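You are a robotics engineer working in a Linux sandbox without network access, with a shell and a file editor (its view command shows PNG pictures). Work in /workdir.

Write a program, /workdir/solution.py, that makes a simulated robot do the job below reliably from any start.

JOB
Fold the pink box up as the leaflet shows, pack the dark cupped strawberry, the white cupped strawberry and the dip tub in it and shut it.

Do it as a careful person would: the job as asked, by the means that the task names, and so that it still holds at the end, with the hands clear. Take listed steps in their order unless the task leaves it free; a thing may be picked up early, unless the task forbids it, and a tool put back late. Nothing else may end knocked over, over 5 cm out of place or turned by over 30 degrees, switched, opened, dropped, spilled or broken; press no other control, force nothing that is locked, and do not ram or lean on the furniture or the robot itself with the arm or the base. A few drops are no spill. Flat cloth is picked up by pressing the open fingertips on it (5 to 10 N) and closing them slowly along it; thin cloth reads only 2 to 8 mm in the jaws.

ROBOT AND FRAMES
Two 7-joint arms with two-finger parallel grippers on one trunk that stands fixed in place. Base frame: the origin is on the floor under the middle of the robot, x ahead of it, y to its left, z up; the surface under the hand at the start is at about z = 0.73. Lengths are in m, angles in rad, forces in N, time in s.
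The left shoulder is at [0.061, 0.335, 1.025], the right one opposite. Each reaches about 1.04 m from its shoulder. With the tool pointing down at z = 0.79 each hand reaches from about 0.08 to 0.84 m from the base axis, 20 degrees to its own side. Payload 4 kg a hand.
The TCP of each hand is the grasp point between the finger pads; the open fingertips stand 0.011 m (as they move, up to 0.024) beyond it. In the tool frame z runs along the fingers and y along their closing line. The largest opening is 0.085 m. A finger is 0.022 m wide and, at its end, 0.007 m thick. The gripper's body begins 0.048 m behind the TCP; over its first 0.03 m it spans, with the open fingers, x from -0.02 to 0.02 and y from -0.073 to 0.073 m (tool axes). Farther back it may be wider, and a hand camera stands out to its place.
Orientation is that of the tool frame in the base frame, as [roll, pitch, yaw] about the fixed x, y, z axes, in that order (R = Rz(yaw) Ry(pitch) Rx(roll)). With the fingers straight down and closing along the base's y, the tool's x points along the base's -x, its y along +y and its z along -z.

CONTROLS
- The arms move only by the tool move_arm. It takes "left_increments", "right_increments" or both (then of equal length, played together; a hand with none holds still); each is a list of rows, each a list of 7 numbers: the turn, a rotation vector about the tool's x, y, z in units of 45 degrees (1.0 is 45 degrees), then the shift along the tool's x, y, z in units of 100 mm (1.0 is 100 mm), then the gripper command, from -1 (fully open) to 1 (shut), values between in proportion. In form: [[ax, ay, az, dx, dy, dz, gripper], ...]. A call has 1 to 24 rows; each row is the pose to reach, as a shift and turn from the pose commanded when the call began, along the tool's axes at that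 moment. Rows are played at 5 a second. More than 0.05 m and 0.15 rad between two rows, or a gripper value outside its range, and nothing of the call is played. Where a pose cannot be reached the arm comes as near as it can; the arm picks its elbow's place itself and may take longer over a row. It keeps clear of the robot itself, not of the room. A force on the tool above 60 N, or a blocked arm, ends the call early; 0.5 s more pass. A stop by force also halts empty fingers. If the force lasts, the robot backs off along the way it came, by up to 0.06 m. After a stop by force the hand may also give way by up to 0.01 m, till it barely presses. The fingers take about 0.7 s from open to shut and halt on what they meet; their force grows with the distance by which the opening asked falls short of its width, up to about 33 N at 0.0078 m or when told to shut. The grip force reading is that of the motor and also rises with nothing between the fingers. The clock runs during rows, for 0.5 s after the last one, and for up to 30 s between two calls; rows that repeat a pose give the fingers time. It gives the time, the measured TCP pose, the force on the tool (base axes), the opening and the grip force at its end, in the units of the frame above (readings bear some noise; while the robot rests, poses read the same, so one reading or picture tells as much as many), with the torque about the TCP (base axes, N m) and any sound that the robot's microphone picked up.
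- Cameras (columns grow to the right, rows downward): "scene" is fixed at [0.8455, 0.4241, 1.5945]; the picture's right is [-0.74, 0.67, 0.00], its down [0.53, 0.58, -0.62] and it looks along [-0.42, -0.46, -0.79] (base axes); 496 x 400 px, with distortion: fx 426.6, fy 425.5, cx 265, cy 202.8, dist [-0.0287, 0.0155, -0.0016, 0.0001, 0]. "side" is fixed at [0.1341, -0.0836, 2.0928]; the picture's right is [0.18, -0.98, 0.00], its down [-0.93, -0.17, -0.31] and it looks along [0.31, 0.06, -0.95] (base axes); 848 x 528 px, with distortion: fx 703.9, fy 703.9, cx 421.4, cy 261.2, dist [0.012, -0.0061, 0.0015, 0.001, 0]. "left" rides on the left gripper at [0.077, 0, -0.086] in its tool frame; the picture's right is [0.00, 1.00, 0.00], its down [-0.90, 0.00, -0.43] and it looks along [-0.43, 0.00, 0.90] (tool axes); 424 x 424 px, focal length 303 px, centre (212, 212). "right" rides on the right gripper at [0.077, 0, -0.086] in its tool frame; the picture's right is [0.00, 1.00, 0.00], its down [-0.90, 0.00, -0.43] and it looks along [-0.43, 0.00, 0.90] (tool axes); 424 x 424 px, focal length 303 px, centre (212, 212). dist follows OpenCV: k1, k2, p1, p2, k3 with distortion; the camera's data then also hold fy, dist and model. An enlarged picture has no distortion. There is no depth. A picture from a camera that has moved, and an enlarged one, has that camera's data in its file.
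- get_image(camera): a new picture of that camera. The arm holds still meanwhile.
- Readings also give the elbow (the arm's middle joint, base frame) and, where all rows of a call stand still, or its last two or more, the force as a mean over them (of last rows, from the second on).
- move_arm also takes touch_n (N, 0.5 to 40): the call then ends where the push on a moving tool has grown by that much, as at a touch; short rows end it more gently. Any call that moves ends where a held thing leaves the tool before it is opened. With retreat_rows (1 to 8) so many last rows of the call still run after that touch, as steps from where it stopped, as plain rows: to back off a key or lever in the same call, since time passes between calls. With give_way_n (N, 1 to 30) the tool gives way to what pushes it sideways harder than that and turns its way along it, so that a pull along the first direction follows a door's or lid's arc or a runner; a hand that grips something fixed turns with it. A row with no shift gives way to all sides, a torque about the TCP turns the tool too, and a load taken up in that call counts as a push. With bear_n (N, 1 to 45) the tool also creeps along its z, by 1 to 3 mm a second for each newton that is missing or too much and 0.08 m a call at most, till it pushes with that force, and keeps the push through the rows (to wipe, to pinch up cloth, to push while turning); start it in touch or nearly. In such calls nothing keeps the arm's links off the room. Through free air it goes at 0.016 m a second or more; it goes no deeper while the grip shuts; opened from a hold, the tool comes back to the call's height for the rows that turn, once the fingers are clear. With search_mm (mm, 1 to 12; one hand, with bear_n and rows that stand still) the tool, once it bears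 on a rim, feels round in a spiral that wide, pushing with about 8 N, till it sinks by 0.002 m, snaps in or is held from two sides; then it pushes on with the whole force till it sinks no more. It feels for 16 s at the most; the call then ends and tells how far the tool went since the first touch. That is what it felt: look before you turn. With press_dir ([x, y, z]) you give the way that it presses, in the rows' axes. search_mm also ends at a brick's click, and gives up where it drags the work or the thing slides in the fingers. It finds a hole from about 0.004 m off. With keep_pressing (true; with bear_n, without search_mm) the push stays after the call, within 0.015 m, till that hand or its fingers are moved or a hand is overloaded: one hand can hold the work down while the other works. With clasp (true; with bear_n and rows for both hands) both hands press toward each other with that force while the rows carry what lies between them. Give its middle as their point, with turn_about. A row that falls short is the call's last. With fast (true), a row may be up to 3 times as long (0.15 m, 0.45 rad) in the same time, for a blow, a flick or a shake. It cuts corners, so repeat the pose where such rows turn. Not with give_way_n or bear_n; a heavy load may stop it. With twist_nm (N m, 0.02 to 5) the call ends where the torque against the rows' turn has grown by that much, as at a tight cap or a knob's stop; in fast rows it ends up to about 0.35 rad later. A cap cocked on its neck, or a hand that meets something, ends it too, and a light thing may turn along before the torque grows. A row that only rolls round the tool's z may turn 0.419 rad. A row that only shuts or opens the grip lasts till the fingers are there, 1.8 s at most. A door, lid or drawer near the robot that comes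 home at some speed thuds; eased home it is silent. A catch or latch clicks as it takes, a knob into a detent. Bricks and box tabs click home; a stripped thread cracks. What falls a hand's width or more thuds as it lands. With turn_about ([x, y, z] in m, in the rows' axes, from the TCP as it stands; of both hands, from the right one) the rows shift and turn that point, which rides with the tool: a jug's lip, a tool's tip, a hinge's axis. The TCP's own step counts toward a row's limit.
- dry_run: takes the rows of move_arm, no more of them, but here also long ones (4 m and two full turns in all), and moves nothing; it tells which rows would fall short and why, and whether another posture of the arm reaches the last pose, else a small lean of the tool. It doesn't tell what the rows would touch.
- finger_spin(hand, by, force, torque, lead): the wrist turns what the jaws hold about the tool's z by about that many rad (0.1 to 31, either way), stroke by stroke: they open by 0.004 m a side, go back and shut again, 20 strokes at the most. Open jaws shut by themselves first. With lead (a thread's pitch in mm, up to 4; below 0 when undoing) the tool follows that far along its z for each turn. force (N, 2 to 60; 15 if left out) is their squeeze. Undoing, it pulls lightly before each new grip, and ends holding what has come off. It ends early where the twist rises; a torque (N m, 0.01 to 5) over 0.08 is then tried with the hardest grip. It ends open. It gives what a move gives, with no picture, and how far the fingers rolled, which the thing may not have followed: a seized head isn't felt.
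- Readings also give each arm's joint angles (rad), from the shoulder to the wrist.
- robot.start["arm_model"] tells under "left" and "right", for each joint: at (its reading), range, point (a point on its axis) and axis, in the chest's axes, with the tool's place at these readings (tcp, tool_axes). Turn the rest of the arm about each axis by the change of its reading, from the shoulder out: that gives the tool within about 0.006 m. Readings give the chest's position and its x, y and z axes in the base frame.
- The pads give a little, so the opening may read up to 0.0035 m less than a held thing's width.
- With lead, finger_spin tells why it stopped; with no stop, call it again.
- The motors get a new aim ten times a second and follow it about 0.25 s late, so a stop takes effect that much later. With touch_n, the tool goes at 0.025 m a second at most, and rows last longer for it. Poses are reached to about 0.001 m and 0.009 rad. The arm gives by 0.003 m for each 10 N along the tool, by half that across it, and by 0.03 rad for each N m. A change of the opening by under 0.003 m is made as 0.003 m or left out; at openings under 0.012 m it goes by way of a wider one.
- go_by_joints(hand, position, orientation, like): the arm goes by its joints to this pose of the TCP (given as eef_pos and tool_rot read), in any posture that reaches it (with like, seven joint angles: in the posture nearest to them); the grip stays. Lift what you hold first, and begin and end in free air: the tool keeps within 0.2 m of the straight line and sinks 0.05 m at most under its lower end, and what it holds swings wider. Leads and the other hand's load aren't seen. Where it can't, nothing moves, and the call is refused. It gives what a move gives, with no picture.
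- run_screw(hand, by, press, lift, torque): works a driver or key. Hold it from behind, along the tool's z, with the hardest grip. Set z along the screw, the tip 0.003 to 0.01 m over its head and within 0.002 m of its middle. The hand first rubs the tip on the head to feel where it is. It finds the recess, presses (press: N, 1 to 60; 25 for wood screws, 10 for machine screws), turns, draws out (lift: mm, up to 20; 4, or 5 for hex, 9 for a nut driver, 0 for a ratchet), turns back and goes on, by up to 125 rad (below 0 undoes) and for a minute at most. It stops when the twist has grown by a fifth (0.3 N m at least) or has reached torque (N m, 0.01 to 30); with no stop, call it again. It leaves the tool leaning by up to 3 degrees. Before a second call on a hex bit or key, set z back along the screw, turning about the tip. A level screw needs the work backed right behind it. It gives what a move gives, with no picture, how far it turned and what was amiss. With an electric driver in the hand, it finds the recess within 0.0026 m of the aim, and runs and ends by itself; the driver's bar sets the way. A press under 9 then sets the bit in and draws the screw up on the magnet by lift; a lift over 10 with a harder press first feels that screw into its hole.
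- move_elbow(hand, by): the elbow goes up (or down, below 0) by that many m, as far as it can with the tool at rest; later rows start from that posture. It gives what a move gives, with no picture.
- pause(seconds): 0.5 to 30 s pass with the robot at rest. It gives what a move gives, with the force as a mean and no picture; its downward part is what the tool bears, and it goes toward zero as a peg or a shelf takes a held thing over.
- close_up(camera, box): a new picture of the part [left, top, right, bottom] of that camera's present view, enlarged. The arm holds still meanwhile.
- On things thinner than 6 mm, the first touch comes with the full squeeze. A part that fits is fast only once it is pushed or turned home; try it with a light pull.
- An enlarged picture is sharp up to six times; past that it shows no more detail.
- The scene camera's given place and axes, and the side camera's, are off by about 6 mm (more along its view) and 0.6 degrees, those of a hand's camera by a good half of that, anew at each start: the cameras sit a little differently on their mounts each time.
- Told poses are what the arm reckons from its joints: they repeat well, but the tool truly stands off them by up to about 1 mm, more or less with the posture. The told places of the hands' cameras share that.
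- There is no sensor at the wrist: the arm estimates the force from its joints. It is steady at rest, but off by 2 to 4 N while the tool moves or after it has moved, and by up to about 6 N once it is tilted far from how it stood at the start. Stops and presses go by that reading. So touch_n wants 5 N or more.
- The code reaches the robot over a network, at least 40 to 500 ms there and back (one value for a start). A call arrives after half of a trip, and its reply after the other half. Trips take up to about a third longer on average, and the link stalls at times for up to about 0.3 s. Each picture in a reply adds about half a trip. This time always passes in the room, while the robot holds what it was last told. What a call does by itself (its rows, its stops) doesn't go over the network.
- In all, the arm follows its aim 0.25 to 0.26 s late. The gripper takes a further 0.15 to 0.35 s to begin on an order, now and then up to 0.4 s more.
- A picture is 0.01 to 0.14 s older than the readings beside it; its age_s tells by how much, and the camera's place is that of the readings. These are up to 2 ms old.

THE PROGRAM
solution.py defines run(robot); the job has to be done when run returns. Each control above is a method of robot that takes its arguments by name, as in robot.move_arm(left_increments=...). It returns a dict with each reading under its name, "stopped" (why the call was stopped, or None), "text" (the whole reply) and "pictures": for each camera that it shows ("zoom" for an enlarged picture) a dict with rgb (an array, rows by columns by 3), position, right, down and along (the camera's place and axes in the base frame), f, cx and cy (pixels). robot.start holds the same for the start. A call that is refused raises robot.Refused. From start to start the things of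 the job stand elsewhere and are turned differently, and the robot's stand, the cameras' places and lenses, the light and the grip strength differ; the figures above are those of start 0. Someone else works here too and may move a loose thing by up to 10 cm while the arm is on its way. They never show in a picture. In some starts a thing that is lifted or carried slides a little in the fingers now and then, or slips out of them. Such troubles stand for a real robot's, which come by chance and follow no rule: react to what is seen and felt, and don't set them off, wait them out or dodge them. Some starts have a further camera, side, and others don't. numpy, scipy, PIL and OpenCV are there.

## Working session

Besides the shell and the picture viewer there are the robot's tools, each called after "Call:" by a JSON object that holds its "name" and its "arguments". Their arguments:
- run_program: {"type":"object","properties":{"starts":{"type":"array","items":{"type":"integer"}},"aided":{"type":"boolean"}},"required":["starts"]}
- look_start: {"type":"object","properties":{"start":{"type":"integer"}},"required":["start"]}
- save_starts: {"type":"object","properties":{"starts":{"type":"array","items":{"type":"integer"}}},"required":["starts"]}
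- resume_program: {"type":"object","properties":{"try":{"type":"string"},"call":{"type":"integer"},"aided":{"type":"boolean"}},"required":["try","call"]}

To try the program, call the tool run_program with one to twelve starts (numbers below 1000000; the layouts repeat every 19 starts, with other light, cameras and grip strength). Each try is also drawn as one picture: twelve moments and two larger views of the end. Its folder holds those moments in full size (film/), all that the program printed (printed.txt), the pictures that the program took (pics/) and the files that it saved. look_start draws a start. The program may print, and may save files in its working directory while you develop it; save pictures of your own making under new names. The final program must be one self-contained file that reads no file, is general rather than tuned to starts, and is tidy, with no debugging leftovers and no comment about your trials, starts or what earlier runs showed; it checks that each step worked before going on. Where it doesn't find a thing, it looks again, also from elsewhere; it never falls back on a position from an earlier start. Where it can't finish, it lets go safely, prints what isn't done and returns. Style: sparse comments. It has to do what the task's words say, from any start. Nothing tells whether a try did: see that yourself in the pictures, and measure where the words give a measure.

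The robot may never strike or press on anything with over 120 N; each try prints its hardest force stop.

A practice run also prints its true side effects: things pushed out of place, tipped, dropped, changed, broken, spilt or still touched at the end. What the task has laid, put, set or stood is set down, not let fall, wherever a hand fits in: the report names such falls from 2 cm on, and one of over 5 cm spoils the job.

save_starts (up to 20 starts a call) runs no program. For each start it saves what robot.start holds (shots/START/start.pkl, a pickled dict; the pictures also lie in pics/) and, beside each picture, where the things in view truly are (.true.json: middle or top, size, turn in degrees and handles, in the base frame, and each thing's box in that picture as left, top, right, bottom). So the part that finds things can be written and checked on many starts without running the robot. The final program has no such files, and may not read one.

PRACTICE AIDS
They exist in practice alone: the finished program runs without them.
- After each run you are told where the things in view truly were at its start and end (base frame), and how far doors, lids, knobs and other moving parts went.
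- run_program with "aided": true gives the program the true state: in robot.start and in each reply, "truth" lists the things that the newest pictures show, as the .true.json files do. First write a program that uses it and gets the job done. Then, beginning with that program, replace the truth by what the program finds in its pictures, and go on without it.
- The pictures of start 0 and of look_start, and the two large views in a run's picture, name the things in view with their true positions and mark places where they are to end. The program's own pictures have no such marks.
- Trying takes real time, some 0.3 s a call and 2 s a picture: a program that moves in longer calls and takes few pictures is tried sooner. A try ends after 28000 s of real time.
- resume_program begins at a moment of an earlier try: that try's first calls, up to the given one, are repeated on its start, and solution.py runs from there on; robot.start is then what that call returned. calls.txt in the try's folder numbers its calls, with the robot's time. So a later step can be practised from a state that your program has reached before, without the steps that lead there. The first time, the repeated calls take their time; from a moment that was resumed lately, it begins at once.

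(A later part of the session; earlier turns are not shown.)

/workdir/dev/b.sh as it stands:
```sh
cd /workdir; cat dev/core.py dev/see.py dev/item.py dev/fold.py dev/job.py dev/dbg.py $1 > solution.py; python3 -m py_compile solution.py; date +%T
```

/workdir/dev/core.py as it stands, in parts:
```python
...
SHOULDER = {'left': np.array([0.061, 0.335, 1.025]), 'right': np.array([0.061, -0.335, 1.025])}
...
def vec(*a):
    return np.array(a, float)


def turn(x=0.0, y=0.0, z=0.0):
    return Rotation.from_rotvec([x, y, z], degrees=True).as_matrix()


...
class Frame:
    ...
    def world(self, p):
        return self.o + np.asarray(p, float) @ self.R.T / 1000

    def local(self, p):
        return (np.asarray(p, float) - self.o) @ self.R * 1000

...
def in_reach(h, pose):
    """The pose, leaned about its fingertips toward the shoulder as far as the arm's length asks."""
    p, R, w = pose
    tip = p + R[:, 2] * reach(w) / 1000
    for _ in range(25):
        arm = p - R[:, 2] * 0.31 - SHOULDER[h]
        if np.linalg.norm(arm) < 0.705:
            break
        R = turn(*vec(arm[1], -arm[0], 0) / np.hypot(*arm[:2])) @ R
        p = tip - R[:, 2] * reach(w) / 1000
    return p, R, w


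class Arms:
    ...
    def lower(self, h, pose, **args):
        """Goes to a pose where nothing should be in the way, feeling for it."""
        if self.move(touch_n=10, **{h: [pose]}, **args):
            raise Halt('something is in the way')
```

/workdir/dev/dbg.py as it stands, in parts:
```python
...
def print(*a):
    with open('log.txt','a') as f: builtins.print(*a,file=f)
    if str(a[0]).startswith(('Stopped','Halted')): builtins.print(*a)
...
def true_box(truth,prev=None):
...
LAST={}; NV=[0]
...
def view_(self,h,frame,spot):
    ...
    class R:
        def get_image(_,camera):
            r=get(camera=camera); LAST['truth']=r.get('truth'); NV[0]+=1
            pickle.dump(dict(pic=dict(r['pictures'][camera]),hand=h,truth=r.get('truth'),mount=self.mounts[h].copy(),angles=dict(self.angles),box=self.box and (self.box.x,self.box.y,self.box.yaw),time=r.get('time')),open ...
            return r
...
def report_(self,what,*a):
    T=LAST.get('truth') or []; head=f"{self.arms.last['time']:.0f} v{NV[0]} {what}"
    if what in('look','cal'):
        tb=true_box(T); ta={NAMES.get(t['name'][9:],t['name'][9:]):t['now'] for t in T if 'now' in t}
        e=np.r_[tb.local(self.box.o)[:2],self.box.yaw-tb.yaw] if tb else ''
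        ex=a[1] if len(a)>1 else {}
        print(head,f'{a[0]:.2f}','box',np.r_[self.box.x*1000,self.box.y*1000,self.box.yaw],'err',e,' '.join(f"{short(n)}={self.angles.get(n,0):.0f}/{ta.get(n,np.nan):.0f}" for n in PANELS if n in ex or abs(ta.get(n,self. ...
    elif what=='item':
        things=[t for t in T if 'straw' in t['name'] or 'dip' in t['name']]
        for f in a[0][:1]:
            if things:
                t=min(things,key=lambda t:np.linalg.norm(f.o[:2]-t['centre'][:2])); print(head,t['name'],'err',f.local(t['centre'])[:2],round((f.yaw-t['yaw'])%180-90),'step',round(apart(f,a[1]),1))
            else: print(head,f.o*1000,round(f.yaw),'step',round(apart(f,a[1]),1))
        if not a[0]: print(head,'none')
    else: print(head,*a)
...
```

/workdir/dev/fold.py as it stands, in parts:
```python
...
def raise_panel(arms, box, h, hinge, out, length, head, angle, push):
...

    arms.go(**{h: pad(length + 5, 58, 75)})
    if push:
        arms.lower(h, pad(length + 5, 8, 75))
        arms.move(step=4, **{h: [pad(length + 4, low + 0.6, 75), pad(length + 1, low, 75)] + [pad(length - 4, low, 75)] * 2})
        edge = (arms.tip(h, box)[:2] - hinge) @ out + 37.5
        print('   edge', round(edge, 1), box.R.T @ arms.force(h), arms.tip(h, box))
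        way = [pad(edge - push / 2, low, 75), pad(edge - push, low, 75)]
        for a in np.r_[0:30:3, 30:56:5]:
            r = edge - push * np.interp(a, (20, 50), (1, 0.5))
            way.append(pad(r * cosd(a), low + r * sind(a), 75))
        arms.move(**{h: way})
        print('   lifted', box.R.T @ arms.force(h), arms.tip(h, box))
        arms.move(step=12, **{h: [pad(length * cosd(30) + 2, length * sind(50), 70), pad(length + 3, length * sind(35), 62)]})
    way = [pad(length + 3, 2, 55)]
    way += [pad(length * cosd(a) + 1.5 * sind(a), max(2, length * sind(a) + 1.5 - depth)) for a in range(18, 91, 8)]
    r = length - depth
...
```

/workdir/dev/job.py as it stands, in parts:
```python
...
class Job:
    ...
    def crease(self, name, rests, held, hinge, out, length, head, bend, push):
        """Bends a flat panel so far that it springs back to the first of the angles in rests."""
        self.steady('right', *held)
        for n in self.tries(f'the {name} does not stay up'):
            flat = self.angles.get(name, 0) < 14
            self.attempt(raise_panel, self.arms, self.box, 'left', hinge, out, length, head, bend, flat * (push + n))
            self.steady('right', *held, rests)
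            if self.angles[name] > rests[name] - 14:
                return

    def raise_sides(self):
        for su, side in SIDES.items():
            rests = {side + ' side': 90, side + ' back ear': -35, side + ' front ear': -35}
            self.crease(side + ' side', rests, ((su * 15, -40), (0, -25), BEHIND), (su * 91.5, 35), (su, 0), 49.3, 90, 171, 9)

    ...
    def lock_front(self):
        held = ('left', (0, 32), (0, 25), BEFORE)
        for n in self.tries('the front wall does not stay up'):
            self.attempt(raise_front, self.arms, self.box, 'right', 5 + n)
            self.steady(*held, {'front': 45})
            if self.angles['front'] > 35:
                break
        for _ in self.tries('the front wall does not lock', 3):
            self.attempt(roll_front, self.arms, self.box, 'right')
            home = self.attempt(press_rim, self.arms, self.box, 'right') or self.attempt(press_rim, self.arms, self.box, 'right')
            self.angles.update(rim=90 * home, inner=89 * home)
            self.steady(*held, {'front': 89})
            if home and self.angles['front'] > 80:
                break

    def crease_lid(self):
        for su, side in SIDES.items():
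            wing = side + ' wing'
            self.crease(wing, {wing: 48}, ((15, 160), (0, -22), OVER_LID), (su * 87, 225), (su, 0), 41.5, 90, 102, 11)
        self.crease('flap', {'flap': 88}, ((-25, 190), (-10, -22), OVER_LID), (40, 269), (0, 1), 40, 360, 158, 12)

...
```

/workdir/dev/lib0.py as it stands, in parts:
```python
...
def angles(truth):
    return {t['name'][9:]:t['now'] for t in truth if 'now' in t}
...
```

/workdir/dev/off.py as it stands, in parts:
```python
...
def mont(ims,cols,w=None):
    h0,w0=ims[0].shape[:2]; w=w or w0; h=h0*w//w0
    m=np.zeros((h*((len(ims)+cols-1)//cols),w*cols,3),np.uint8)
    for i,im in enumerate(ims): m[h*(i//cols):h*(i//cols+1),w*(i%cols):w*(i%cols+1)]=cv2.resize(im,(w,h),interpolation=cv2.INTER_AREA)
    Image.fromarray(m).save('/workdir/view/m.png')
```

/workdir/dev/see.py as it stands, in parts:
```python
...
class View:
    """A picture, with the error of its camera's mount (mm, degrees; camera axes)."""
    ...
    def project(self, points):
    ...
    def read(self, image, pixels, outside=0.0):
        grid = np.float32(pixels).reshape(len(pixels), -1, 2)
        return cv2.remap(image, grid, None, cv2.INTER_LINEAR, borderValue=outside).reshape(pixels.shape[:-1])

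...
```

```bash
cd /workdir && python3 - <<'E'
s=open('dev/core.py').read()
s=s.replace('''"""The pose, leaned about its fingertips toward the shoulder as far as the arm's length asks."""''','''"""The pose, leaned about its fingertips to or from the shoulder as far as the arm's reach asks."""''')
s=s.replace('''        if np.linalg.norm(arm) < 0.705:
            break
        R = turn(*vec(arm[1], -arm[0], 0) / np.hypot(*arm[:2])) @ R
''','''        if 0.275 < np.linalg.norm(arm) < 0.705:
            break
        R = turn(*vec(arm[1], -arm[0], 0) / np.hypot(*arm[:2]) * np.sign(np.linalg.norm(arm) - 0.5)) @ R
''')
s=s.replace("touch_n=10, **{h: [pose]}","touch_n=14, **{h: [pose]}")
open('dev/core.py','w').write(s)
s=open('dev/fold.py').read()
s=s.replace("for a in np.r_[0:30:3, 30:56:5]:","for a in range(0, 56, 6):")
open('dev/fold.py','w').write(s)
s=open('dev/job.py').read()
s=s.replace("90, 171, 9)","90, 171, 11)").replace("90, 102, 11)","90, 102, 13)").replace("360, 158, 12)","360, 158, 13)").replace("rests[name] - 14","rests[name] - 9")
s=s.replace("'right', 5 + n)","'right', 6 + n)").replace("self.angles.get(name, 0) < 14","self.angles.get(name, 0) < 18")
open('dev/job.py','w').write(s)
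s=open('dev/dbg.py').read()
s=s.replace("print(head,f'{a[0]:.2f}','box',np.r_[self.box.x*1000,self.box.y*1000,self.box.yaw],'err',e,","mv=np.r_[LAST['b'].local(self.box.o)[:2],self.box.yaw-LAST['b'].yaw] if 'b' in LAST else np.zeros(3); LAST['b']=self.box\n        print(head,f'{a[0]:.2f}',f'MOVED {mv}' if abs(mv).max()>5 else '','err',e,")
open('dev/dbg.py','w').write(s)
E
cat > dev/lg.sh <<'E'
# condensed logs: sh dev/lg.sh RUN
for d in /workdir/runs/$1*; do echo == $d; grep -vE "look 0.[6-9].  err [^=]*$|hold \[| bent | pinch | down " $d/log.txt | sed -E 's/  +/ /g; s/\[ /[/g' | cut -c1-${2:-130}; done
E
sh dev/b.sh
```

```text
03:11:02
```

Call:
{"name": "run_program", "arguments": {"starts": [3,2,13,5], "aided": true}}

```text
start 3: the program ran to its end; ended at 712 s after 321 calls; force stops 0; side effects: none; picture: runs/056_start3/film.png
truly, at the start (base frame, m): pink box middle [0.559, 0.074, 0.731], turned 25.0 degrees; dark cupped strawberry middle [0.537, -0.188, 0.752], turned 90.0 degrees; pink box inside top [0.558, 0.076, 0.733], turned 25.0 degrees; white cupped strawberry middle [0.537, -0.258, 0.752], turned 90.0 degrees; dip tub middle [0.538, -0.328, 0.749], turned 0.0 degrees; pink box back wall middle [0.516, 0.166, 0.731], turned to -0.0 degrees (shut 90.0, open 0.0); pink box left back ear middle [0.411, 0.116, 0.731], turned to 0.0 degrees (shut 90.0, open 0.0); pink box right back ear middle [0.621, 0.215, 0.731], turned to 0.0 degrees (shut 90.0, open 0.0); pink box left side middle [0.454, 0.025, 0.731], turned to 0.0 degrees (shut 90.0, open 0.0); pink box lid middle [0.475, 0.253, 0.731], turned to -0.0 degrees (shut 90.0, open 0.0); pink box right side middle [0.664, 0.124, 0.731], turned to 0.0 degrees (shut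 90.0, open 0.0); pink box front wall middle [0.602, -0.017, 0.731], turned to -0.0 degrees (shut 90.0, open 0.0); pink box left lid wing middle [0.378, 0.211, 0.731], turned to 0.0 degrees (shut 90.0, open 0.0); order tray middle [0.538, -0.258, 0.735], turned 0.0 degrees; pink box right lid wing middle [0.569, 0.301, 0.731], turned to 0.0 degrees (shut 90.0, open 0.0); pink box wall top middle [0.614, -0.043, 0.731], turned to -0.0 degrees (shut 90.0, open 0.0)
truly, at the end (base frame, m): pink box middle [0.561, 0.058, 0.731], turned 24.0 degrees; dark cupped strawberry middle [0.602, 0.09, 0.751], turned 113.0 degrees; pink box inside top [0.56, 0.06, 0.733], turned 24.0 degrees; white cupped strawberry middle [0.511, 0.05, 0.751], turned 113.0 degrees; dip tub middle [0.566, 0.045, 0.748], turned 78.0 degrees; order tray middle [0.538, -0.258, 0.735], turned 0.0 degrees; pink box left front ear middle [0.534, -0.034, 0.756], turned to 89.6 degrees (shut 90.0, open 0.0); pink box wall top middle [0.59, -0.009, 0.781], turned to 84.6 degrees (shut 90.0, open 0.0); pink box back wall middle [0.531, 0.129, 0.756], turned to 90.5 degrees (shut 90.0, open 0.0); pink box right back ear middle [0.591, 0.151, 0.756], turned to 90.1 degrees (shut 90.0, open 0.0); pink box left lid wing middle [0.48, 0.025, 0.761], turned to 88.0 degrees (shut 90.0, open 0.0); pink box left side middle [0.477, 0.022, 0.756], turned to 90.8 degrees (shut 90.0, open 0.0); pink box left back ear middle [0.473, 0.1, 0.756], turned to 90.0 degrees (shut 90.0, open 0.0); pink box front wall middle [0.592, -0.012, 0.756], turned to 89.4 degrees (shut 90.0, open 0.0); pink box inner wall middle [0.589, -0.005, 0.757], turned to 94.6 degrees (shut 90.0, open 0.0); pink box lid flap middle [0.587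, -0.002, 0.758], turned to 91.2 degrees (shut 90.0, open 0.0)
truly, parts that move: pink box back wall turns from 90 (shut) to 0 (open) degrees: -0 at the start, -0.2 to 90.5 on the way, 90.5 at the end; pink box left back ear turns from 90 (shut) to 0 (open) degrees: 0 at the start, -71.4 to 158.3 on the way, 90 at the end; pink box right back ear turns from 90 (shut) to 0 (open) degrees: 0 at the start, -66.3 to 157.3 on the way, 90.1 at the end; pink box left side turns from 90 (shut) to 0 (open) degrees: 0 at the start, 0 to 158.7 on the way, 90.8 at the end; pink box lid turns from 90 (shut) to 0 (open) degrees: -0 at the start, -1.2 to 90.3 on the way, 90.3 at the end; pink box right side turns from 90 (shut) to 0 (open) degrees: 0 at the start, 0 to 157.4 on the way, 89.8 at the end; pink box front wall turns from 90 (shut) to 0 (open) degrees: -0 at the start, -0 to 90.5 on the way, 89.4 at the end; pink box left lid wing turns from 90 (shut) to 0 (open) degrees: 0 at the start, 0 to 101.5 on the way, 88 at the end

start 2: the program crashed; ended at 447 s after 204 calls; force stops 1, the hardest at 60 N; side effects: none; picture: runs/056_start2/film.png
truly, at the start (base frame, m): pink box middle [0.351, 0.08, 0.731], turned 2.0 degrees; dark cupped strawberry middle [0.318, -0.324, 0.752], turned -175.0 degrees; pink box inside top [0.351, 0.082, 0.733], turned 2.0 degrees; white cupped strawberry middle [0.387, -0.318, 0.752], turned -175.0 degrees; dip tub middle [0.457, -0.312, 0.749], turned 95.0 degrees; pink box front wall middle [0.355, -0.021, 0.731], turned to -0.0 degrees (shut 90.0, open 0.0); pink box wall top middle [0.356, -0.049, 0.731], turned to -0.0 degrees (shut 90.0, open 0.0); pink box inner wall middle [0.357, -0.077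, 0.731], turned to -0.0 degrees (shut 90.0, open 0.0); pink box right front ear middle [0.471, -0.018, 0.731], turned to -0.0 degrees (shut 90.0, open 0.0); pink box left front ear middle [0.239, -0.027, 0.731], turned to -0.0 degrees (shut 90.0, open 0.0); pink box right side middle [0.467, 0.084, 0.731], turned to 0.0 degrees (shut 90.0, open 0.0); pink box left side middle [0.235, 0.076, 0.731], turned to 0.0 degrees (shut 90.0, open 0.0); order tray middle [0.387, -0.318, 0.735], turned 95.0 degrees; pink box back wall middle [0.348, 0.181, 0.731], turned to -0.0 degrees (shut 90.0, open 0.0); pink box right back ear middle [0.463, 0.185, 0.731], turned to 0.0 degrees (shut 90.0, open 0.0); pink box left back ear middle [0.232, 0.176, 0.731], turned to 0.0 degrees (shut 90.0, open 0.0)
truly, at the end (base frame, m): pink box middle [0.369, 0.074, 0.732], turned -13.0 degrees; dark cupped strawberry middle [0.318, -0.324, 0.752], turned -175.0 degrees; pink box inside top [0.37, 0.076, 0.733], turned -13.0 degrees; white cupped strawberry middle [0.387, -0.318, 0.752], turned -175.0 degrees; dip tub middle [0.457, -0.312, 0.749], turned 95.0 degrees; pink box lid middle [0.415, 0.266, 0.731], turned to 0.0 degrees (shut 90.0, open 0.0); pink box back wall middle [0.393, 0.172, 0.732], turned to -0.0 degrees (shut 90.0, open 0.0); pink box right back ear middle [0.448, 0.13, 0.755], turned to 90.9 degrees (shut 90.0, open 0.0); pink box right lid wing middle [0.519, 0.244, 0.732], turned to 0.5 degrees (shut 90.0, open 0.0); pink box left back ear middle [0.324, 0.157, 0.755], turned to 97.5 degrees (shut 90.0, open 0.0); pink box left lid wing middle [0.319, 0.292, 0.745], turned to 46.9 degrees (shut 90.0, open 0.0); pink box lid flap middle [0.437, 0.355, 0.732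], turned to 0.1 degrees (shut 90.0, open 0.0); pink box right side middle [0.458, 0.053, 0.756], turned to 91.4 degrees (shut 90.0, open 0.0); pink box left side middle [0.281, 0.095, 0.756], turned to 91.5 degrees (shut 90.0, open 0.0); pink box inner wall middle [0.353, 0.006, 0.756], turned to 85.6 degrees (shut 90.0, open 0.0); pink box wall top middle [0.352, 0.003, 0.78], turned to 93.6 degrees (shut 90.0, open 0.0)
truly, parts that move: pink box front wall turns from 90 (shut) to 0 (open) degrees: -0 at the start, -0 to 90.6 on the way, 89.4 at the end; pink box wall top turns from 90 (shut) to 0 (open) degrees: -0 at the start, -1 to 97.5 on the way, 93.6 at the end; pink box inner wall turns from 90 (shut) to 0 (open) degrees: -0 at the start, -0.7 to 109.1 on the way, 85.6 at the end; pink box right front ear turns from 90 (shut) to 0 (open) degrees: -0 at the start, -71.9 to 158.1 on the way, 89.6 at the end; pink box left front ear turns from 90 (shut) to 0 (open) degrees: -0 at the start, -77.2 to 160.5 on the way, 89.6 at the end; pink box right side turns from 90 (shut) to 0 (open) degrees: 0 at the start, 0 to 158.9 on the way, 91.4 at the end; pink box left side turns from 90 (shut) to 0 (open) degrees: 0 at the start, 0 to 160.5 on the way, 91.5 at the end; pink box back wall turns from 90 (shut) to 0 (open) degrees: -0 at the start, -0.2 to 0.4 on the way, -0 at the end
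Halted: stopped in row 4 (right hand): the force on the tool passed its limit at 60 N (the readings are from after the stop); the commanded pose is now the measured one
Halted: out of reach, approached as far as the arm can: row 2 (row 2: joint 4 at its end (1 is at the shoulder); short by 0.011 m and 0.0 rad)
Stopped: row 1 steps farther than a row can; nothing moved. Not done: crease wings and flap, raise the lid, pack the box, shut the box.
Traceback (most recent call last):
  File "solution.py", line 893, in run
    job.park(h)
    ~~~~~~~~^^^
  File "solution.py", line 689, in park
    self.arms.go(260, **{h: ROOM.pose((420, 420, 290), 420, w=85) if h == 'left' else ROOM.pose((420, -300, 280), 300, w=85)})
    ~~~~~~~~~~~~^^^^^^^^^^^^^^^^^^^^^^^^^^^^^^^^^^^^^^^^^^^^^^^^^^^^^^^^^^^^^^^^^^^^^^^^^^^^^^^^^^^^^^^^^^^^^^^^^^^^^^^^^^^^^^
  File "solution.py", line 956, in go_
    _go(self,*a,**k)
    ~~~^^^^^^^^^^^^^
  File "solution.py", line 186, in go
    self.move(step=48, carrying=carrying, **{h: self.route(h, goal, height) for h, goal in goals.items()})
    ~~~~~~~~~^^^^^^^^^^^^^^^^^^^^^^^^^^^^^^^^^^^^^^^^^^^^^^^^^^^^^^^^^^^^^^^^^^^^^^^^^^^^^^^^^^^^^^^^^^^^^
  File "solution.py", line 152, in move
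    raise Halt(why)
<run_path>.Halt: out of reach, approached as far as the arm can: row 2 (row 2: joint 5, 7 at its end (1 is at the shoulder); short by 0.009 m and 0.122 rad)

start 13: the program ran to its end; ended at 772 s after 315 calls; force stops 0; side effects: none; picture: runs/056_start13/film.png
truly, at the start (base frame, m): pink box middle [0.445, -0.084, 0.731], turned -12.0 degrees; dark cupped strawberry middle [0.453, -0.358, 0.752], turned -9.0 degrees; pink box inside top [0.445, -0.082, 0.733], turned -12.0 degrees; white cupped strawberry middle [0.384, -0.346, 0.752], turned -9.0 degrees; dip tub middle [0.315, -0.335, 0.749], turned -99.0 degrees; pink box left side middle [0.332, -0.059, 0.731], turned to 0.0 degrees (shut 90.0, open 0.0); pink box left back ear middle [0.353, 0.04, 0.731], turned to 0.0 degrees (shut 90.0, open 0.0); pink box back wall middle [0.467, 0.015, 0.731], turned to -0.0 degrees (shut 90.0, open 0.0); pink box left front ear middle [0.31, -0.159, 0.731], turned to -0.0 degrees (shut 90.0, open 0.0); pink box front wall middle [0.423, -0.183, 0.731], turned to -0.0 degrees (shut 90.0, open 0.0); order tray middle [0.384, -0.347, 0.735], turned -99.0 degrees; pink box wall top middle [0.417, -0.21, 0.731], turned to -0.0 degrees (shut 90.0, open 0.0); pink box left lid wing middle [0.385, 0.135, 0.731], turned to 0.0 degrees (shut 90.0, open 0.0); pink box inner wall middle [0.412, -0.237, 0.731], turned to 0.0 degrees (shut 90.0, open 0.0); pink box right side middle [0.559, -0.108, 0.731], turned to 0.0 degrees (shut 90.0, open 0.0); pink box lid middle [0.487, 0.109, 0.731], turned to 0.0 degrees (shut 90.0, open 0.0)
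truly, at the end (base frame, m): pink box middle [0.442, -0.088, 0.731], turned -10.0 degrees; dark cupped strawberry middle [0.495, -0.082, 0.751], turned 78.0 degrees; pink box inside top [0.442, -0.087, 0.733], turned -10.0 degrees; white cupped strawberry middle [0.395, -0.064, 0.751], turned 76.0 degrees; dip tub middle [0.442, -0.099, 0.748], turned -54.0 degrees; pink box lid flap middle [0.431, -0.146, 0.835], turned to 86.6 degrees (shut 90.0, open 0.0); pink box wall top middle [0.428, -0.161, 0.78], turned to 93.5 degrees (shut 90.0, open 0.0); order tray middle [0.384, -0.347, 0.735], turned -99.0 degrees; pink box front wall middle [0.428, -0.164, 0.756], turned to 89.4 degrees (shut 90.0, open 0.0); pink box inner wall middle [0.429, -0.157, 0.756], turned to 85.6 degrees (shut 90.0, open 0.0); pink box right front ear middle [0.489, -0.172, 0.756], turned to 89.6 degrees (shut 90.0, open 0.0); pink box lid middle [0.444, -0.074, 0.816], turned to 59.4 degrees (shut 90.0, open 0.0); pink box left front ear middle [0.368, -0.149, 0.755], turned to 89.6 degrees (shut 90.0, open 0.0); pink box right lid wing middle [0.528, -0.102, 0.802], turned to 88.3 degrees (shut 90.0, open 0.0); pink box left lid wing middle [0.356, -0.07, 0.802], turned to 89.4 degrees (shut 90.0, open 0.0); pink box right side middle [0.531, -0.105, 0.756], turned to 90.4 degrees (shut 90.0, open 0.0)
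truly, parts that move: pink box left side turns from 90 (shut) to 0 (open) degrees: 0 at the start, 0 to 159 on the way, 91.3 at the end; pink box left back ear turns from 90 (shut) to 0 (open) degrees: 0 at the start, -72.4 to 158.1 on the way, 90.6 at the end; pink box back wall turns from 90 (shut) to 0 (open) degrees: -0 at the start, -0.2 to 90.5 on the way, 90.5 at the end; pink box left front ear turns from 90 (shut) to 0 (open) degrees: -0 at the start, -72.5 to 159.5 on the way, 89.6 at the end; pink box front wall turns from 90 (shut) to 0 (open) degrees: -0 at the start, -0 to 90.5 on the way, 89.4 at the end; pink box wall top turns from 90 (shut) to 0 (open) degrees: -0 at the start, -0.6 to 97.3 on the way, 93.5 at the end; pink box left lid wing turns from 90 (shut) to 0 (open) degrees: 0 at the start, 0 to 103.7 on the way, 89.4 at the end; pink box inner wall turns from 90 (shut) to 0 (open) degrees: 0 at the start, -1.6 to 109.6 on the way, 85.6 at the end
Halted: out of reach, approached as far as the arm can: row 8 (row 8: joint 4 at its end (1 is at the shoulder); short by 0.008 m and 0.0 rad)
Stopped: out of reach, approached as far as the arm can: row 2 (row 2: joint 4 at its end (1 is at the shoulder); short by 0.005 m and 0.0 rad). Not done: shut the box.

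start 5: the program ran to its end; ended at 427 s after 174 calls; force stops 0; side effects: none; picture: runs/056_start5/film.png
truly, at the start (base frame, m): pink box middle [0.458, 0.055, 0.731], turned -12.0 degrees; dark cupped strawberry middle [0.362, -0.172, 0.752], turned 173.0 degrees; pink box inside top [0.458, 0.056, 0.733], turned -12.0 degrees; white cupped strawberry middle [0.431, -0.181, 0.752], turned 173.0 degrees; dip tub middle [0.501, -0.189, 0.749], turned 83.0 degrees; pink box back wall middle [0.48, 0.154, 0.731], turned to -0.0 degrees (shut 90.0, open 0.0); order tray middle [0.431, -0.18, 0.735], turned 83.0 degrees; pink box left side middle [0.344, 0.08, 0.731], turned to 0.0 degrees (shut 90.0, open 0.0); pink box left back ear middle [0.366, 0.178, 0.731], turned to 0.0 degrees (shut 90.0, open 0.0); pink box right side middle [0.572, 0.03, 0.731], turned to 0.0 degrees (shut 90.0, open 0.0); pink box right back ear middle [0.593, 0.128, 0.731], turned to 0.0 degrees (shut 90.0, open 0.0); pink box front wall middle [0.436, -0.044, 0.731], turned to -0.0 degrees (shut 90.0, open 0.0); pink box lid middle [0.5, 0.248, 0.731], turned to 0.0 degrees (shut 90.0, open 0.0); pink box wall top middle [0.43, -0.071, 0.731], turned to -0.0 degrees (shut 90.0, open 0.0); pink box left front ear middle [0.323, -0.021, 0.731], turned to -0.0 degrees (shut 90.0, open 0.0); pink box left lid wing middle [0.397, 0.273, 0.731], turned to 0.0 degrees (shut 90.0, open 0.0)
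truly, at the end (base frame, m): pink box middle [0.458, 0.054, 0.731], turned -12.0 degrees; dark cupped strawberry middle [0.362, -0.156, 0.752], turned 167.0 degrees; pink box inside top [0.458, 0.056, 0.733], turned -12.0 degrees; white cupped strawberry middle [0.431, -0.172, 0.752], turned 167.0 degrees; dip tub middle [0.499, -0.187, 0.749], turned 78.0 degrees; order tray middle [0.431, -0.172, 0.735], turned 78.0 degrees; pink box lid flap middle [0.519, 0.337, 0.732], turned to 0.0 degrees (shut 90.0, open 0.0); pink box left lid wing middle [0.397, 0.273, 0.732], turned to 0.0 degrees (shut 90.0, open 0.0); pink box inner wall middle [0.425, -0.099, 0.732], turned to -0.0 degrees (shut 90.0, open 0.0); pink box lid middle [0.5, 0.247, 0.732], turned to -0.3 degrees (shut 90.0, open 0.0); pink box wall top middle [0.43, -0.072, 0.732], turned to -0.0 degrees (shut 90.0, open 0.0); pink box front wall middle [0.436, -0.045, 0.732], turned to 0.0 degrees (shut 90.0, open 0.0); pink box right front ear middle [0.503, -0.03, 0.756], turned to 90.3 degrees (shut 90.0, open 0.0); pink box left back ear middle [0.412, 0.139, 0.755], turned to 90.2 degrees (shut 90.0, open 0.0); pink box left front ear middle [0.382, -0.003, 0.755], turned to 91.3 degrees (shut 90.0, open 0.0); pink box right lid wing middle [0.604, 0.228, 0.732], turned to 0.0 degrees (shut 90.0, open 0.0)
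truly, parts that move: pink box back wall turns from 90 (shut) to 0 (open) degrees: -0 at the start, -0 to 0.3 on the way, 0.3 at the end; pink box left side turns from 90 (shut) to 0 (open) degrees: 0 at the start, 0 to 159.6 on the way, 91.8 at the end; pink box left back ear turns from 90 (shut) to 0 (open) degrees: 0 at the start, -74.4 to 157.9 on the way, 90.2 at the end; pink box right side turns from 90 (shut) to 0 (open) degrees: 0 at the start, 0 to 157.7 on the way, 90 at the end; pink box right back ear turns from 90 (shut) to 0 (open) degrees: 0 at the start, -67.4 to 157.3 on the way, 90.4 at the end; pink box front wall turns from 90 (shut) to 0 (open) degrees: -0 at the start, -0 to 0.1 on the way, 0 at the end; pink box lid turns from 90 (shut) to 0 (open) degrees: 0 at the start, -0.3 to 0 on the way, -0.3 at the end; pink box wall top turns from 90 (shut) to 0 (open) degrees: -0 at the start, -0 to -0 on the way, -0 at the end
Stopped: the front wall does not stay up. Not done: lock the front wall, crease wings and flap, raise the lid, pack the box, shut the box.
```

```bash
cd /workdir; sh dev/lg.sh 056 150 | grep -vE "look.*(ear|[lr][bf]e|[lr]s)=" 
```

```text
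== /workdir/runs/056_start13
21 v3 cal 0.74 err [0.1 0.1 -0.1] 
38 v6 cal 0.76 err [-1. 1.9 0.1] 
 edge 48.0 [-4.7 -0.1 5.2] [-102. 34.6 3.2]
 lifted [-9.7 -0.8 2.8] [-85.9 35. 37.1]
 edge 48.2 [7.5 -0.6 -0.7] [102.2 35.4 3.2]
 lifted [0.8 1. -1. ] [79.3 34.5 36. ]
 edge 102.3 [0.8 -6.2 3.3] [0.5 -137.8 2.3]
325 v24 look 0.81 err [-0.6 2.4 -0. ] front=3/0 rim=0/8
 edge 102.5 [0.9 -5.2 5.1] [0.3 -138. 2.3]
366 v25 look 0.76 err [-0.8 2.6 -0. ] front=49/43 rim=0/11
 >> 400.6 heard: click, click
 rim [-5.6 -3. 30.7] [0.6 -70.5 50.6]
406 v26 look 0.84 err [-0.8 2.6 0.1] front=89/89
 edge 40.2 [-4.7 -1.6 2.7] [-89.7 225.4 3.2]
 lifted [-10.3 0.3 3.7] [-76.6 226.1 29.3]
450 v29 look 0.90 err [-0.1 0.8 -0.1] lw=22/16
462 v30 look 0.91 err [-0.5 0.7 -0. ] lw=51/51
 edge 40.3 [4.6 -0.3 -0.5] [89.8 226. 3.2]
 lifted [0.6 -1.2 -0.4] [69.3 225.3 29. ]
487 v32 look 0.95 err [0. 0.8 0.1] rw=9/9
 edge 39.8 [4.2 -0.2 -0.3] [89.3 225.5 3.3]
 lifted [7.6 0.2 0.2] [72.6 226. 29.9]
509 v33 look 0.89 err [0.2 0.6 -0. ] rw=47/48
 edge 39.0 [-0. 2.7 4.3] [41.1 270.5 3.1]
 lifted [1.9 8.4 3. ] [41.6 258.3 30.1]
558 v36 look 0.72 err [0.7 -0.1 0.2] flap=92/87
563 v37 look 0.52 err [0.4 0.3 0.2] flap=92/87
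576 v38 look 0.69 err [-0.1 0.4 0.1] flap=92/87
626 v39 look 0.73 err [0.2 1.2 0.1] back=47/45 lid=15/nan flap=92/87
634 v40 look 0.77 err [-0.6 2. 0. ] flap=92/87
641 v42 item dark cupped strawberry err [2.2 0.1] 1 step 1.4
 >> 655.9 stopped in row 1 (right hand): the force on the tool changed by as much as was asked; the commanded pose now l
656 v42 set [50.1 15.3 9.7] 41.4 [-1.1 -0.3 1.3]
664 v43 look 0.74 err [-0.8 2.2 0. ] flap=92/87
664 v43 packed [array([51., 14.])]
672 v45 item white cupped strawberry err [-0. -0.] 3 step 1.0
686 v45 set [-49.4 14.6 8.9] 41.099999999999994 [0. 0.9 4.6]
694 v46 look 0.75 err [-0.9 2.2 -0. ] flap=92/87
694 v46 packed [array([52., 14.]), array([-50., 14.])]
716 v52 item dip tub err [1.8 -0.6] -46 step 1.0
 >> 729.2 stopped in row 1 (right hand): the force on the tool changed by as much as was asked; the commanded pose now l
729 v52 set [1.2 -11.3 13.9] 48.099999999999994 [0.1 -0.2 1.5]
737 v53 look 0.75 err [-0.7 2.5 0. ] flap=92/87
737 v53 packed [array([2., -11.])]
 tuck [6.2 0.1 -1.3] [80.2 183.9 135.2] [-5.5 1.3 2.9] [-81.1 184.1 140.6]
 tuck [5. 0.5 2.8] [88.2 46.8 137.7] [-2.4 0.7 0.3] [-87.7 46.5 137.3]
 tuck [5. -1.5 2.3] [88.5 2.6 108. ] [-1.4 3.4 1.1] [-88.3 1.7 106.7]
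 >> 757.2 stopped in row 5 (left hand): the held thing left the tool; the commanded pose is now the measured one
 tuck [-0. 0.6 1.6] [95. -9.9 88.6] [1.1 0.3 0.3] [-96.1 -11.2 87.3]
 >> 761.2 left hand out of reach, approached as far as the arm can: row 8 (row 8: joint 4 at its end (1 is at the should
Halted: out of reach, approached as far as the arm can: row 8 (row 8: joint 4 at its end (1 is at the shoulder); short by 0.008 m and 0.0 rad)
 >> 763.8 left hand out of reach, approached as far as the arm can: row 2 (row 2: joint 4 at its end (1 is at the should
Stopped: out of reach, approached as far as the arm can: row 2 (row 2: joint 4 at its end (1 is at the shoulder); short by 0.005 m and 0.0 rad). Not d
== /workdir/runs/056_start2
19 v3 cal 0.76 err [1.2 1.1 0.1] 
34 v6 cal 0.75 err [-0.7 0. -0. ] 
 edge 48.9 [-5.1 -0.8 6. ] [-102.9 34.9 3.2]
 lifted [-8.5 1.2 3.8] [-85.1 36.7 37.7]
 edge 47.4 [2.2 0.6 3. ] [101.4 35.4 3.1]
 lifted [6. 1.9 2.7] [83.9 36.3 37.3]
 >> 200.6 stopped in row 4 (right hand): the force on the tool passed its limit at 60 N (the readings are from after the
Halted: stopped in row 4 (right hand): the force on the tool passed its limit at 60 N (the readings are from after the stop); the commanded pose is no
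 edge 101.9 [1.6 -4.4 7.8] [-0.1 -137.4 2.7]
 >> 371.6 heard: click, click
 rim [-1.2 -4.1 29. ] [0.1 -70.3 50.9]
 edge 41.3 [-3.7 -0.2 5.5] [-90.8 224.3 3.1]
 lifted [-10.3 3.3 2.3] [-78.6 224.6 29.3]
 >> 408.9 left hand out of reach, approached as far as the arm can: row 2 (row 2: joint 4 at its end (1 is at the should
Halted: out of reach, approached as far as the arm can: row 2 (row 2: joint 4 at its end (1 is at the shoulder); short by 0.011 m and 0.0 rad)
 edge 39.4 [-2.9 -0.4 6.5] [-88.9 224.6 3. ]
 lifted [-2.5 0.3 0.3] [-70.9 224.5 27.2]
 >> 442.3 left hand out of reach, approached as far as the arm can: row 13 (row 13: joint 5, 7 at its end (1 is at the s
 >> 443.2 left hand out of reach, approached as far as the arm can: row 1 (row 1: joint 5, 7 at its end (1 is at the sho
Stopped: row 1 steps farther than a row can; nothing moved. Not done: crease wings and flap, raise the lid, pack the box, shut the box.
 >> 447.3 left hand out of reach, approached as far as the arm can: row 2 (row 2: joint 5, 7 at its end (1 is at the sho
== /workdir/runs/056_start3
24 v3 cal 0.73 err [0.9 0.9 -0. ] 
39 v6 cal 0.75 err [-0.9 -0.6 -0.1] 
 edge 48.8 [-4.4 0.9 2.6] [-102.8 34.6 3.4]
 lifted [-7.8 3.2 1.8] [-86.2 35.5 37.1]
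 edge 47.8 [4.5 0. 1.3] [101.8 34.2 3.4]
 lifted [0.3 2.2 0.2] [79.2 34.6 36.3]
 edge 101.4 [2.1 -5.3 2.3] [1.2 -136.9 2.7]
297 v24 look 0.81 err [-0.6 -1. -0.1] front=2/0 rim=0/5
 edge 101.2 [0. -4.1 2.8] [1.1 -136.7 2.5]
334 v25 look 0.81 err [-1. -1.5 -0. ] front=48/43 rim=0/8
 >> 362.4 heard: click, click
 rim [-7.7 -0.7 20.8] [1.2 -71.9 51.3]
368 v26 look 0.84 err [-1.3 -0.9 -0.2] front=89/89 rim=90/84 inner=89/95
373 v27 look 0.79 err [0.5 0.9 0. ] rim=90/84 inner=89/95
 trim right [1.6 -0.3 1.1]
386 v28 look 0.70 err [0.8 0.8 -0. ] rim=90/84 inner=89/95
 edge 40.8 [-3.5 0.4 0.9] [-90.3 224.2 2.1]
 lifted [-7.4 2.6 1.1] [-75.4 226.7 30. ]
406 v29 look 0.72 err [0.7 0.8 -0. ] rim=90/84 inner=89/95 lw=19/17
416 v30 look 0.70 err [0.9 0.8 0.1] rim=90/84 inner=89/95 lw=51/51
418 v31 look 0.68 err [0.8 0.8 0.1] rim=90/84 inner=89/95
 edge 39.7 [4.5 2.4 3.1] [89.2 225.4 3.4]
 lifted [9.1 4.2 2.6] [74.5 226.3 30.3]
437 v32 look 0.73 err [1.1 0.8 0.1] rim=90/84 inner=89/95 rw=19/16
448 v33 look 0.73 err [1.2 0.8 0. ] rim=90/84 inner=89/95 rw=48/49
452 v34 look 0.68 err [0.6 0.9 -0.1] rim=90/84 inner=89/95
463 v35 look 0.65 err [1.4 0.8 0.2] inner=89/95
 edge 38.7 [-0.3 6.6 5.9] [40.1 270.2 3.7]
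 lifted [1.5 11.1 3. ] [41.2 257.2 29.6]
492 v36 look 0.66 err [1.5 1.6 0.2] inner=89/95 flap=71/87
512 v37 look 0.57 err [1.6 -0.1 0.2] inner=89/95 flap=92/91
517 v38 look 0.55 err [1. 0.4 0.2] rim=90/84 inner=89/95
530 v39 look 0.79 err [0.6 -0.4 -0. ] rim=90/84 inner=89/95
574 v40 look 0.73 err [0.8 -0.4 0.1] rim=90/85 inner=89/95 back=45/45 lid=16/nan
582 v41 look 0.89 err [-1.2 -1. -0.1] rim=90/85 inner=89/95
589 v43 item dark cupped strawberry err [0. 3.] 0 step 1.0
 >> 600.2 stopped in row 1 (right hand): the force on the tool changed by as much as was asked; the commanded pose now l
600 v43 set [50.7 13.6 9.7] 41.6 [-1.2 -0.1 3.2]
607 v44 look 0.75 err [-1.4 -1.3 -0.2] rim=90/85 inner=89/95
607 v44 packed [array([50., 11.])]
615 v46 item white cupped strawberry err [1. 2.] 0 step 1.0
627 v46 set [-49.1 13.1 8.5] 41.6 [0.8 -1.1 4.2]
634 v47 look 0.78 err [-1.3 -1.1 -0.1] rim=90/85 inner=89/95
634 v47 packed [array([50., 11.]), array([-49.1, 12. ])]
639 v49 item dip tub err [-1. 2.] 36 step 0.0
650 v49 set [0.8 -12.8 13.1] 47.199999999999996 [0.3 -2.2 4.2]
658 v50 look 0.83 err [-1.4 -1.1 -0.2] rim=90/84 inner=89/95
658 v50 packed [array([-1., -14.])]
 tuck [6.9 2.1 -1.1] [80.1 186.5 132.9] [-6.2 -1.3 1. ] [-80.9 186. 138.2]
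 tuck [3.9 2.5 1.4] [88.3 45.7 136.8] [-4.8 -0.3 2.1] [-87.6 45.3 138. ]
 tuck [4.8 -0.9 3. ] [88.4 1. 108.6] [-4.4 1.8 4. ] [-88.8 1.3 106.9]
 >> 675.2 stopped in row 7 (left hand): the held thing left the tool; the commanded pose is now the measured one
 tuck [-1. 2.4 2.6] [93.7 -9.3 88.3] [0.3 -0.1 2.3] [-95.4 -11.4 87.1]
 tuck [0.3 1.6 0.3] [132.7 2.9 98.8] [1. -1.4 0.8] [-132.5 1.7 102.1]
684 v51 look 0.83 MOVED [-0.9 -10.5 -0.4] err [-1. -1.4 -0. ] rim=90/84 inner=89/95 back=92/nan lid=57/58
 shut [0.8 2.1 3.5] [-0.1 -17.6 54.3]
705 v52 look 0.89 err [0.6 -0.5 -0.1] rim=90/85 inner=89/95 lid=88/90
== /workdir/runs/056_start5
22 v3 cal 0.75 err [0.5 -0.3 -0.1] 
36 v6 cal 0.77 err [-0.9 0.2 -0. ] 
 edge 48.9 [-5.3 -0.5 3.3] [-102.9 34.3 3. ]
 lifted [-9.1 0.4 3.3] [-86.2 35.1 37.1]
 edge 47.8 [4.8 0.2 1.3] [101.8 34.6 3.2]
 lifted [0.7 -0.3 0.8] [79.1 34.4 36.3]
 edge 101.5 [1.1 -4.5 13.1] [1.7 -137. 7.6]
307 v25 look 0.81 err [-0.6 0.4 0.1] front=0/0
 edge 104.9 [-2.3 -9.8 21. ] [0.8 -140.4 11.7]
344 v26 look 0.81 err [-0.8 0.2 0.1] front=0/0
 edge 104.5 [-3.2 -9.5 22.5] [0.1 -140. 11.9]
381 v27 look 0.81 err [-0.5 0.6 0.1] front=0/0
 edge 102.5 [-0.7 -6.3 21. ] [1.5 -138. 12. ]
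418 v28 look 0.81 err [-0.9 0.2 0. ] front=1/0
Stopped: the front wall does not stay up. Not done: lock the front wall, crease wings and flap, raise the lid, pack the box, shut the box.
```

```bash
cd /workdir
cat > /tmp/e.py <<'E'
exec(open('/workdir/dev/off.py').read())
ims=[]
for s in range(19):
    st=pickle.load(open(f'shots/{s}/start.pkl','rb'))
    T={}
    for f in glob.glob(f'shots/{s}/**/*.true.json',recursive=True):
        j=json.load(open(f)); j=j if isinstance(j,list) else j.get('things',j)
        for t in j: T[t['name']]=t
    b=true_box(list(T.values()))
    v=View(st['pictures']['side' if 'side' in st['pictures'] else 'scene'])
    xs=np.arange(1000,100,-3.); ys=np.arange(600,-600,-3.)
    Y,X=np.meshgrid(ys,xs); P=np.stack([X/1000,Y/1000,X*0+.73],-1)
    im=cv2.remap(np.array(v.picture['rgb']),np.float32(v.project(P)),None,cv2.INTER_LINEAR)
    for x in (300,500,700,900): cv2.line(im,(0,(1000-x)//3),(400,(1000-x)//3),(255,255,0),1)
    cv2.line(im,(200,0),(200,300),(255,255,0),1)
    cv2.putText(im,str(s),(5,25),0,.9,(0,0,255),2); ims.append(im)
    tr=T.get('order tray'); 
    L1=np.linalg.norm(b.world((-117,225,330))-SHOULDER['left']); L2=np.linalg.norm(b.world((210,25,410))-SHOULDER['left']); R1=np.linalg.norm(b.world((150,-90,340))-SHOULDER['right']); R2=np.linalg.norm(b.world((15,37,310))-SHOULDER['right'])
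    print(s,np.r_[b.x*1000,b.y*1000,b.yaw].round(),'tray',b.local(tr['centre'])[:2].round(),round((tr['yaw']+90-b.yaw+90)%180-90),'L1 %.3f L2 %.3f R1 %.3f R2 %.3f'%(L1,L2,R1,R2))
mont(ims,5)
E
python3 /tmp/e.py
```

```text
0 [491.  44.  12.] tray [  14. -330.] 43 L1 0.287 L2 0.678 R1 0.678 R2 0.605
1 [477.  69. -11.] tray [  28. -309.] -21 L1 0.347 L2 0.697 R1 0.618 R2 0.619
2 [351.  80.   2.] tray [  22. -399.] 3 L1 0.172 L2 0.559 R1 0.555 R2 0.545
3 [559.  74.  25.] tray [-160. -292.] 65 L1 0.317 L2 0.703 R1 0.779 R2 0.669
4 [474. -22. -13.] tray [  25. -274.] 28 L1 0.368 L2 0.739 R1 0.574 R2 0.556
5 [458.  55. -12.] tray [  23. -235.] 5 L1 0.334 L2 0.687 R1 0.592 R2 0.596
6 [388. 104.  -5.] tray [ 111. -329.] 3 L1 0.234 L2 0.595 R1 0.578 R2 0.587
7 [443.  76.  23.] tray [ -39. -347.] 71 L1 0.213 L2 0.597 R1 0.678 R2 0.591
8 [468.  20.  -1.] tray [  45. -290.] 46 L1 0.307 L2 0.692 R1 0.617 R2 0.576
9 [466.  34.  22.] tray [  -7. -291.] -21 L1 0.255 L2 0.635 R1 0.672 R2 0.576
10 [410.  60.   5.] tray [  18. -315.] -14 L1 0.224 L2 0.613 R1 0.600 R2 0.564
11 [513. 109.  -2.] tray [  92. -325.] -2 L1 0.344 L2 0.704 R1 0.694 R2 0.671Traceback (most recent call last):
  File "/tmp/e.py", line 19, in <module>
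    print(s,np.r_[b.x*1000,b.y*1000,b.yaw].round(),'tray',b.local(tr['centre'])[:2].round(),round((tr['yaw']+90-b.yaw+90)%180-90),'L1 %.3f L2 %.3f R1 %.3f R2 %.3f'%(L1,L2,R1,R2))
                                                                  ~~^^^^^^^^^^
TypeError: 'NoneType' object is not subscriptable
```

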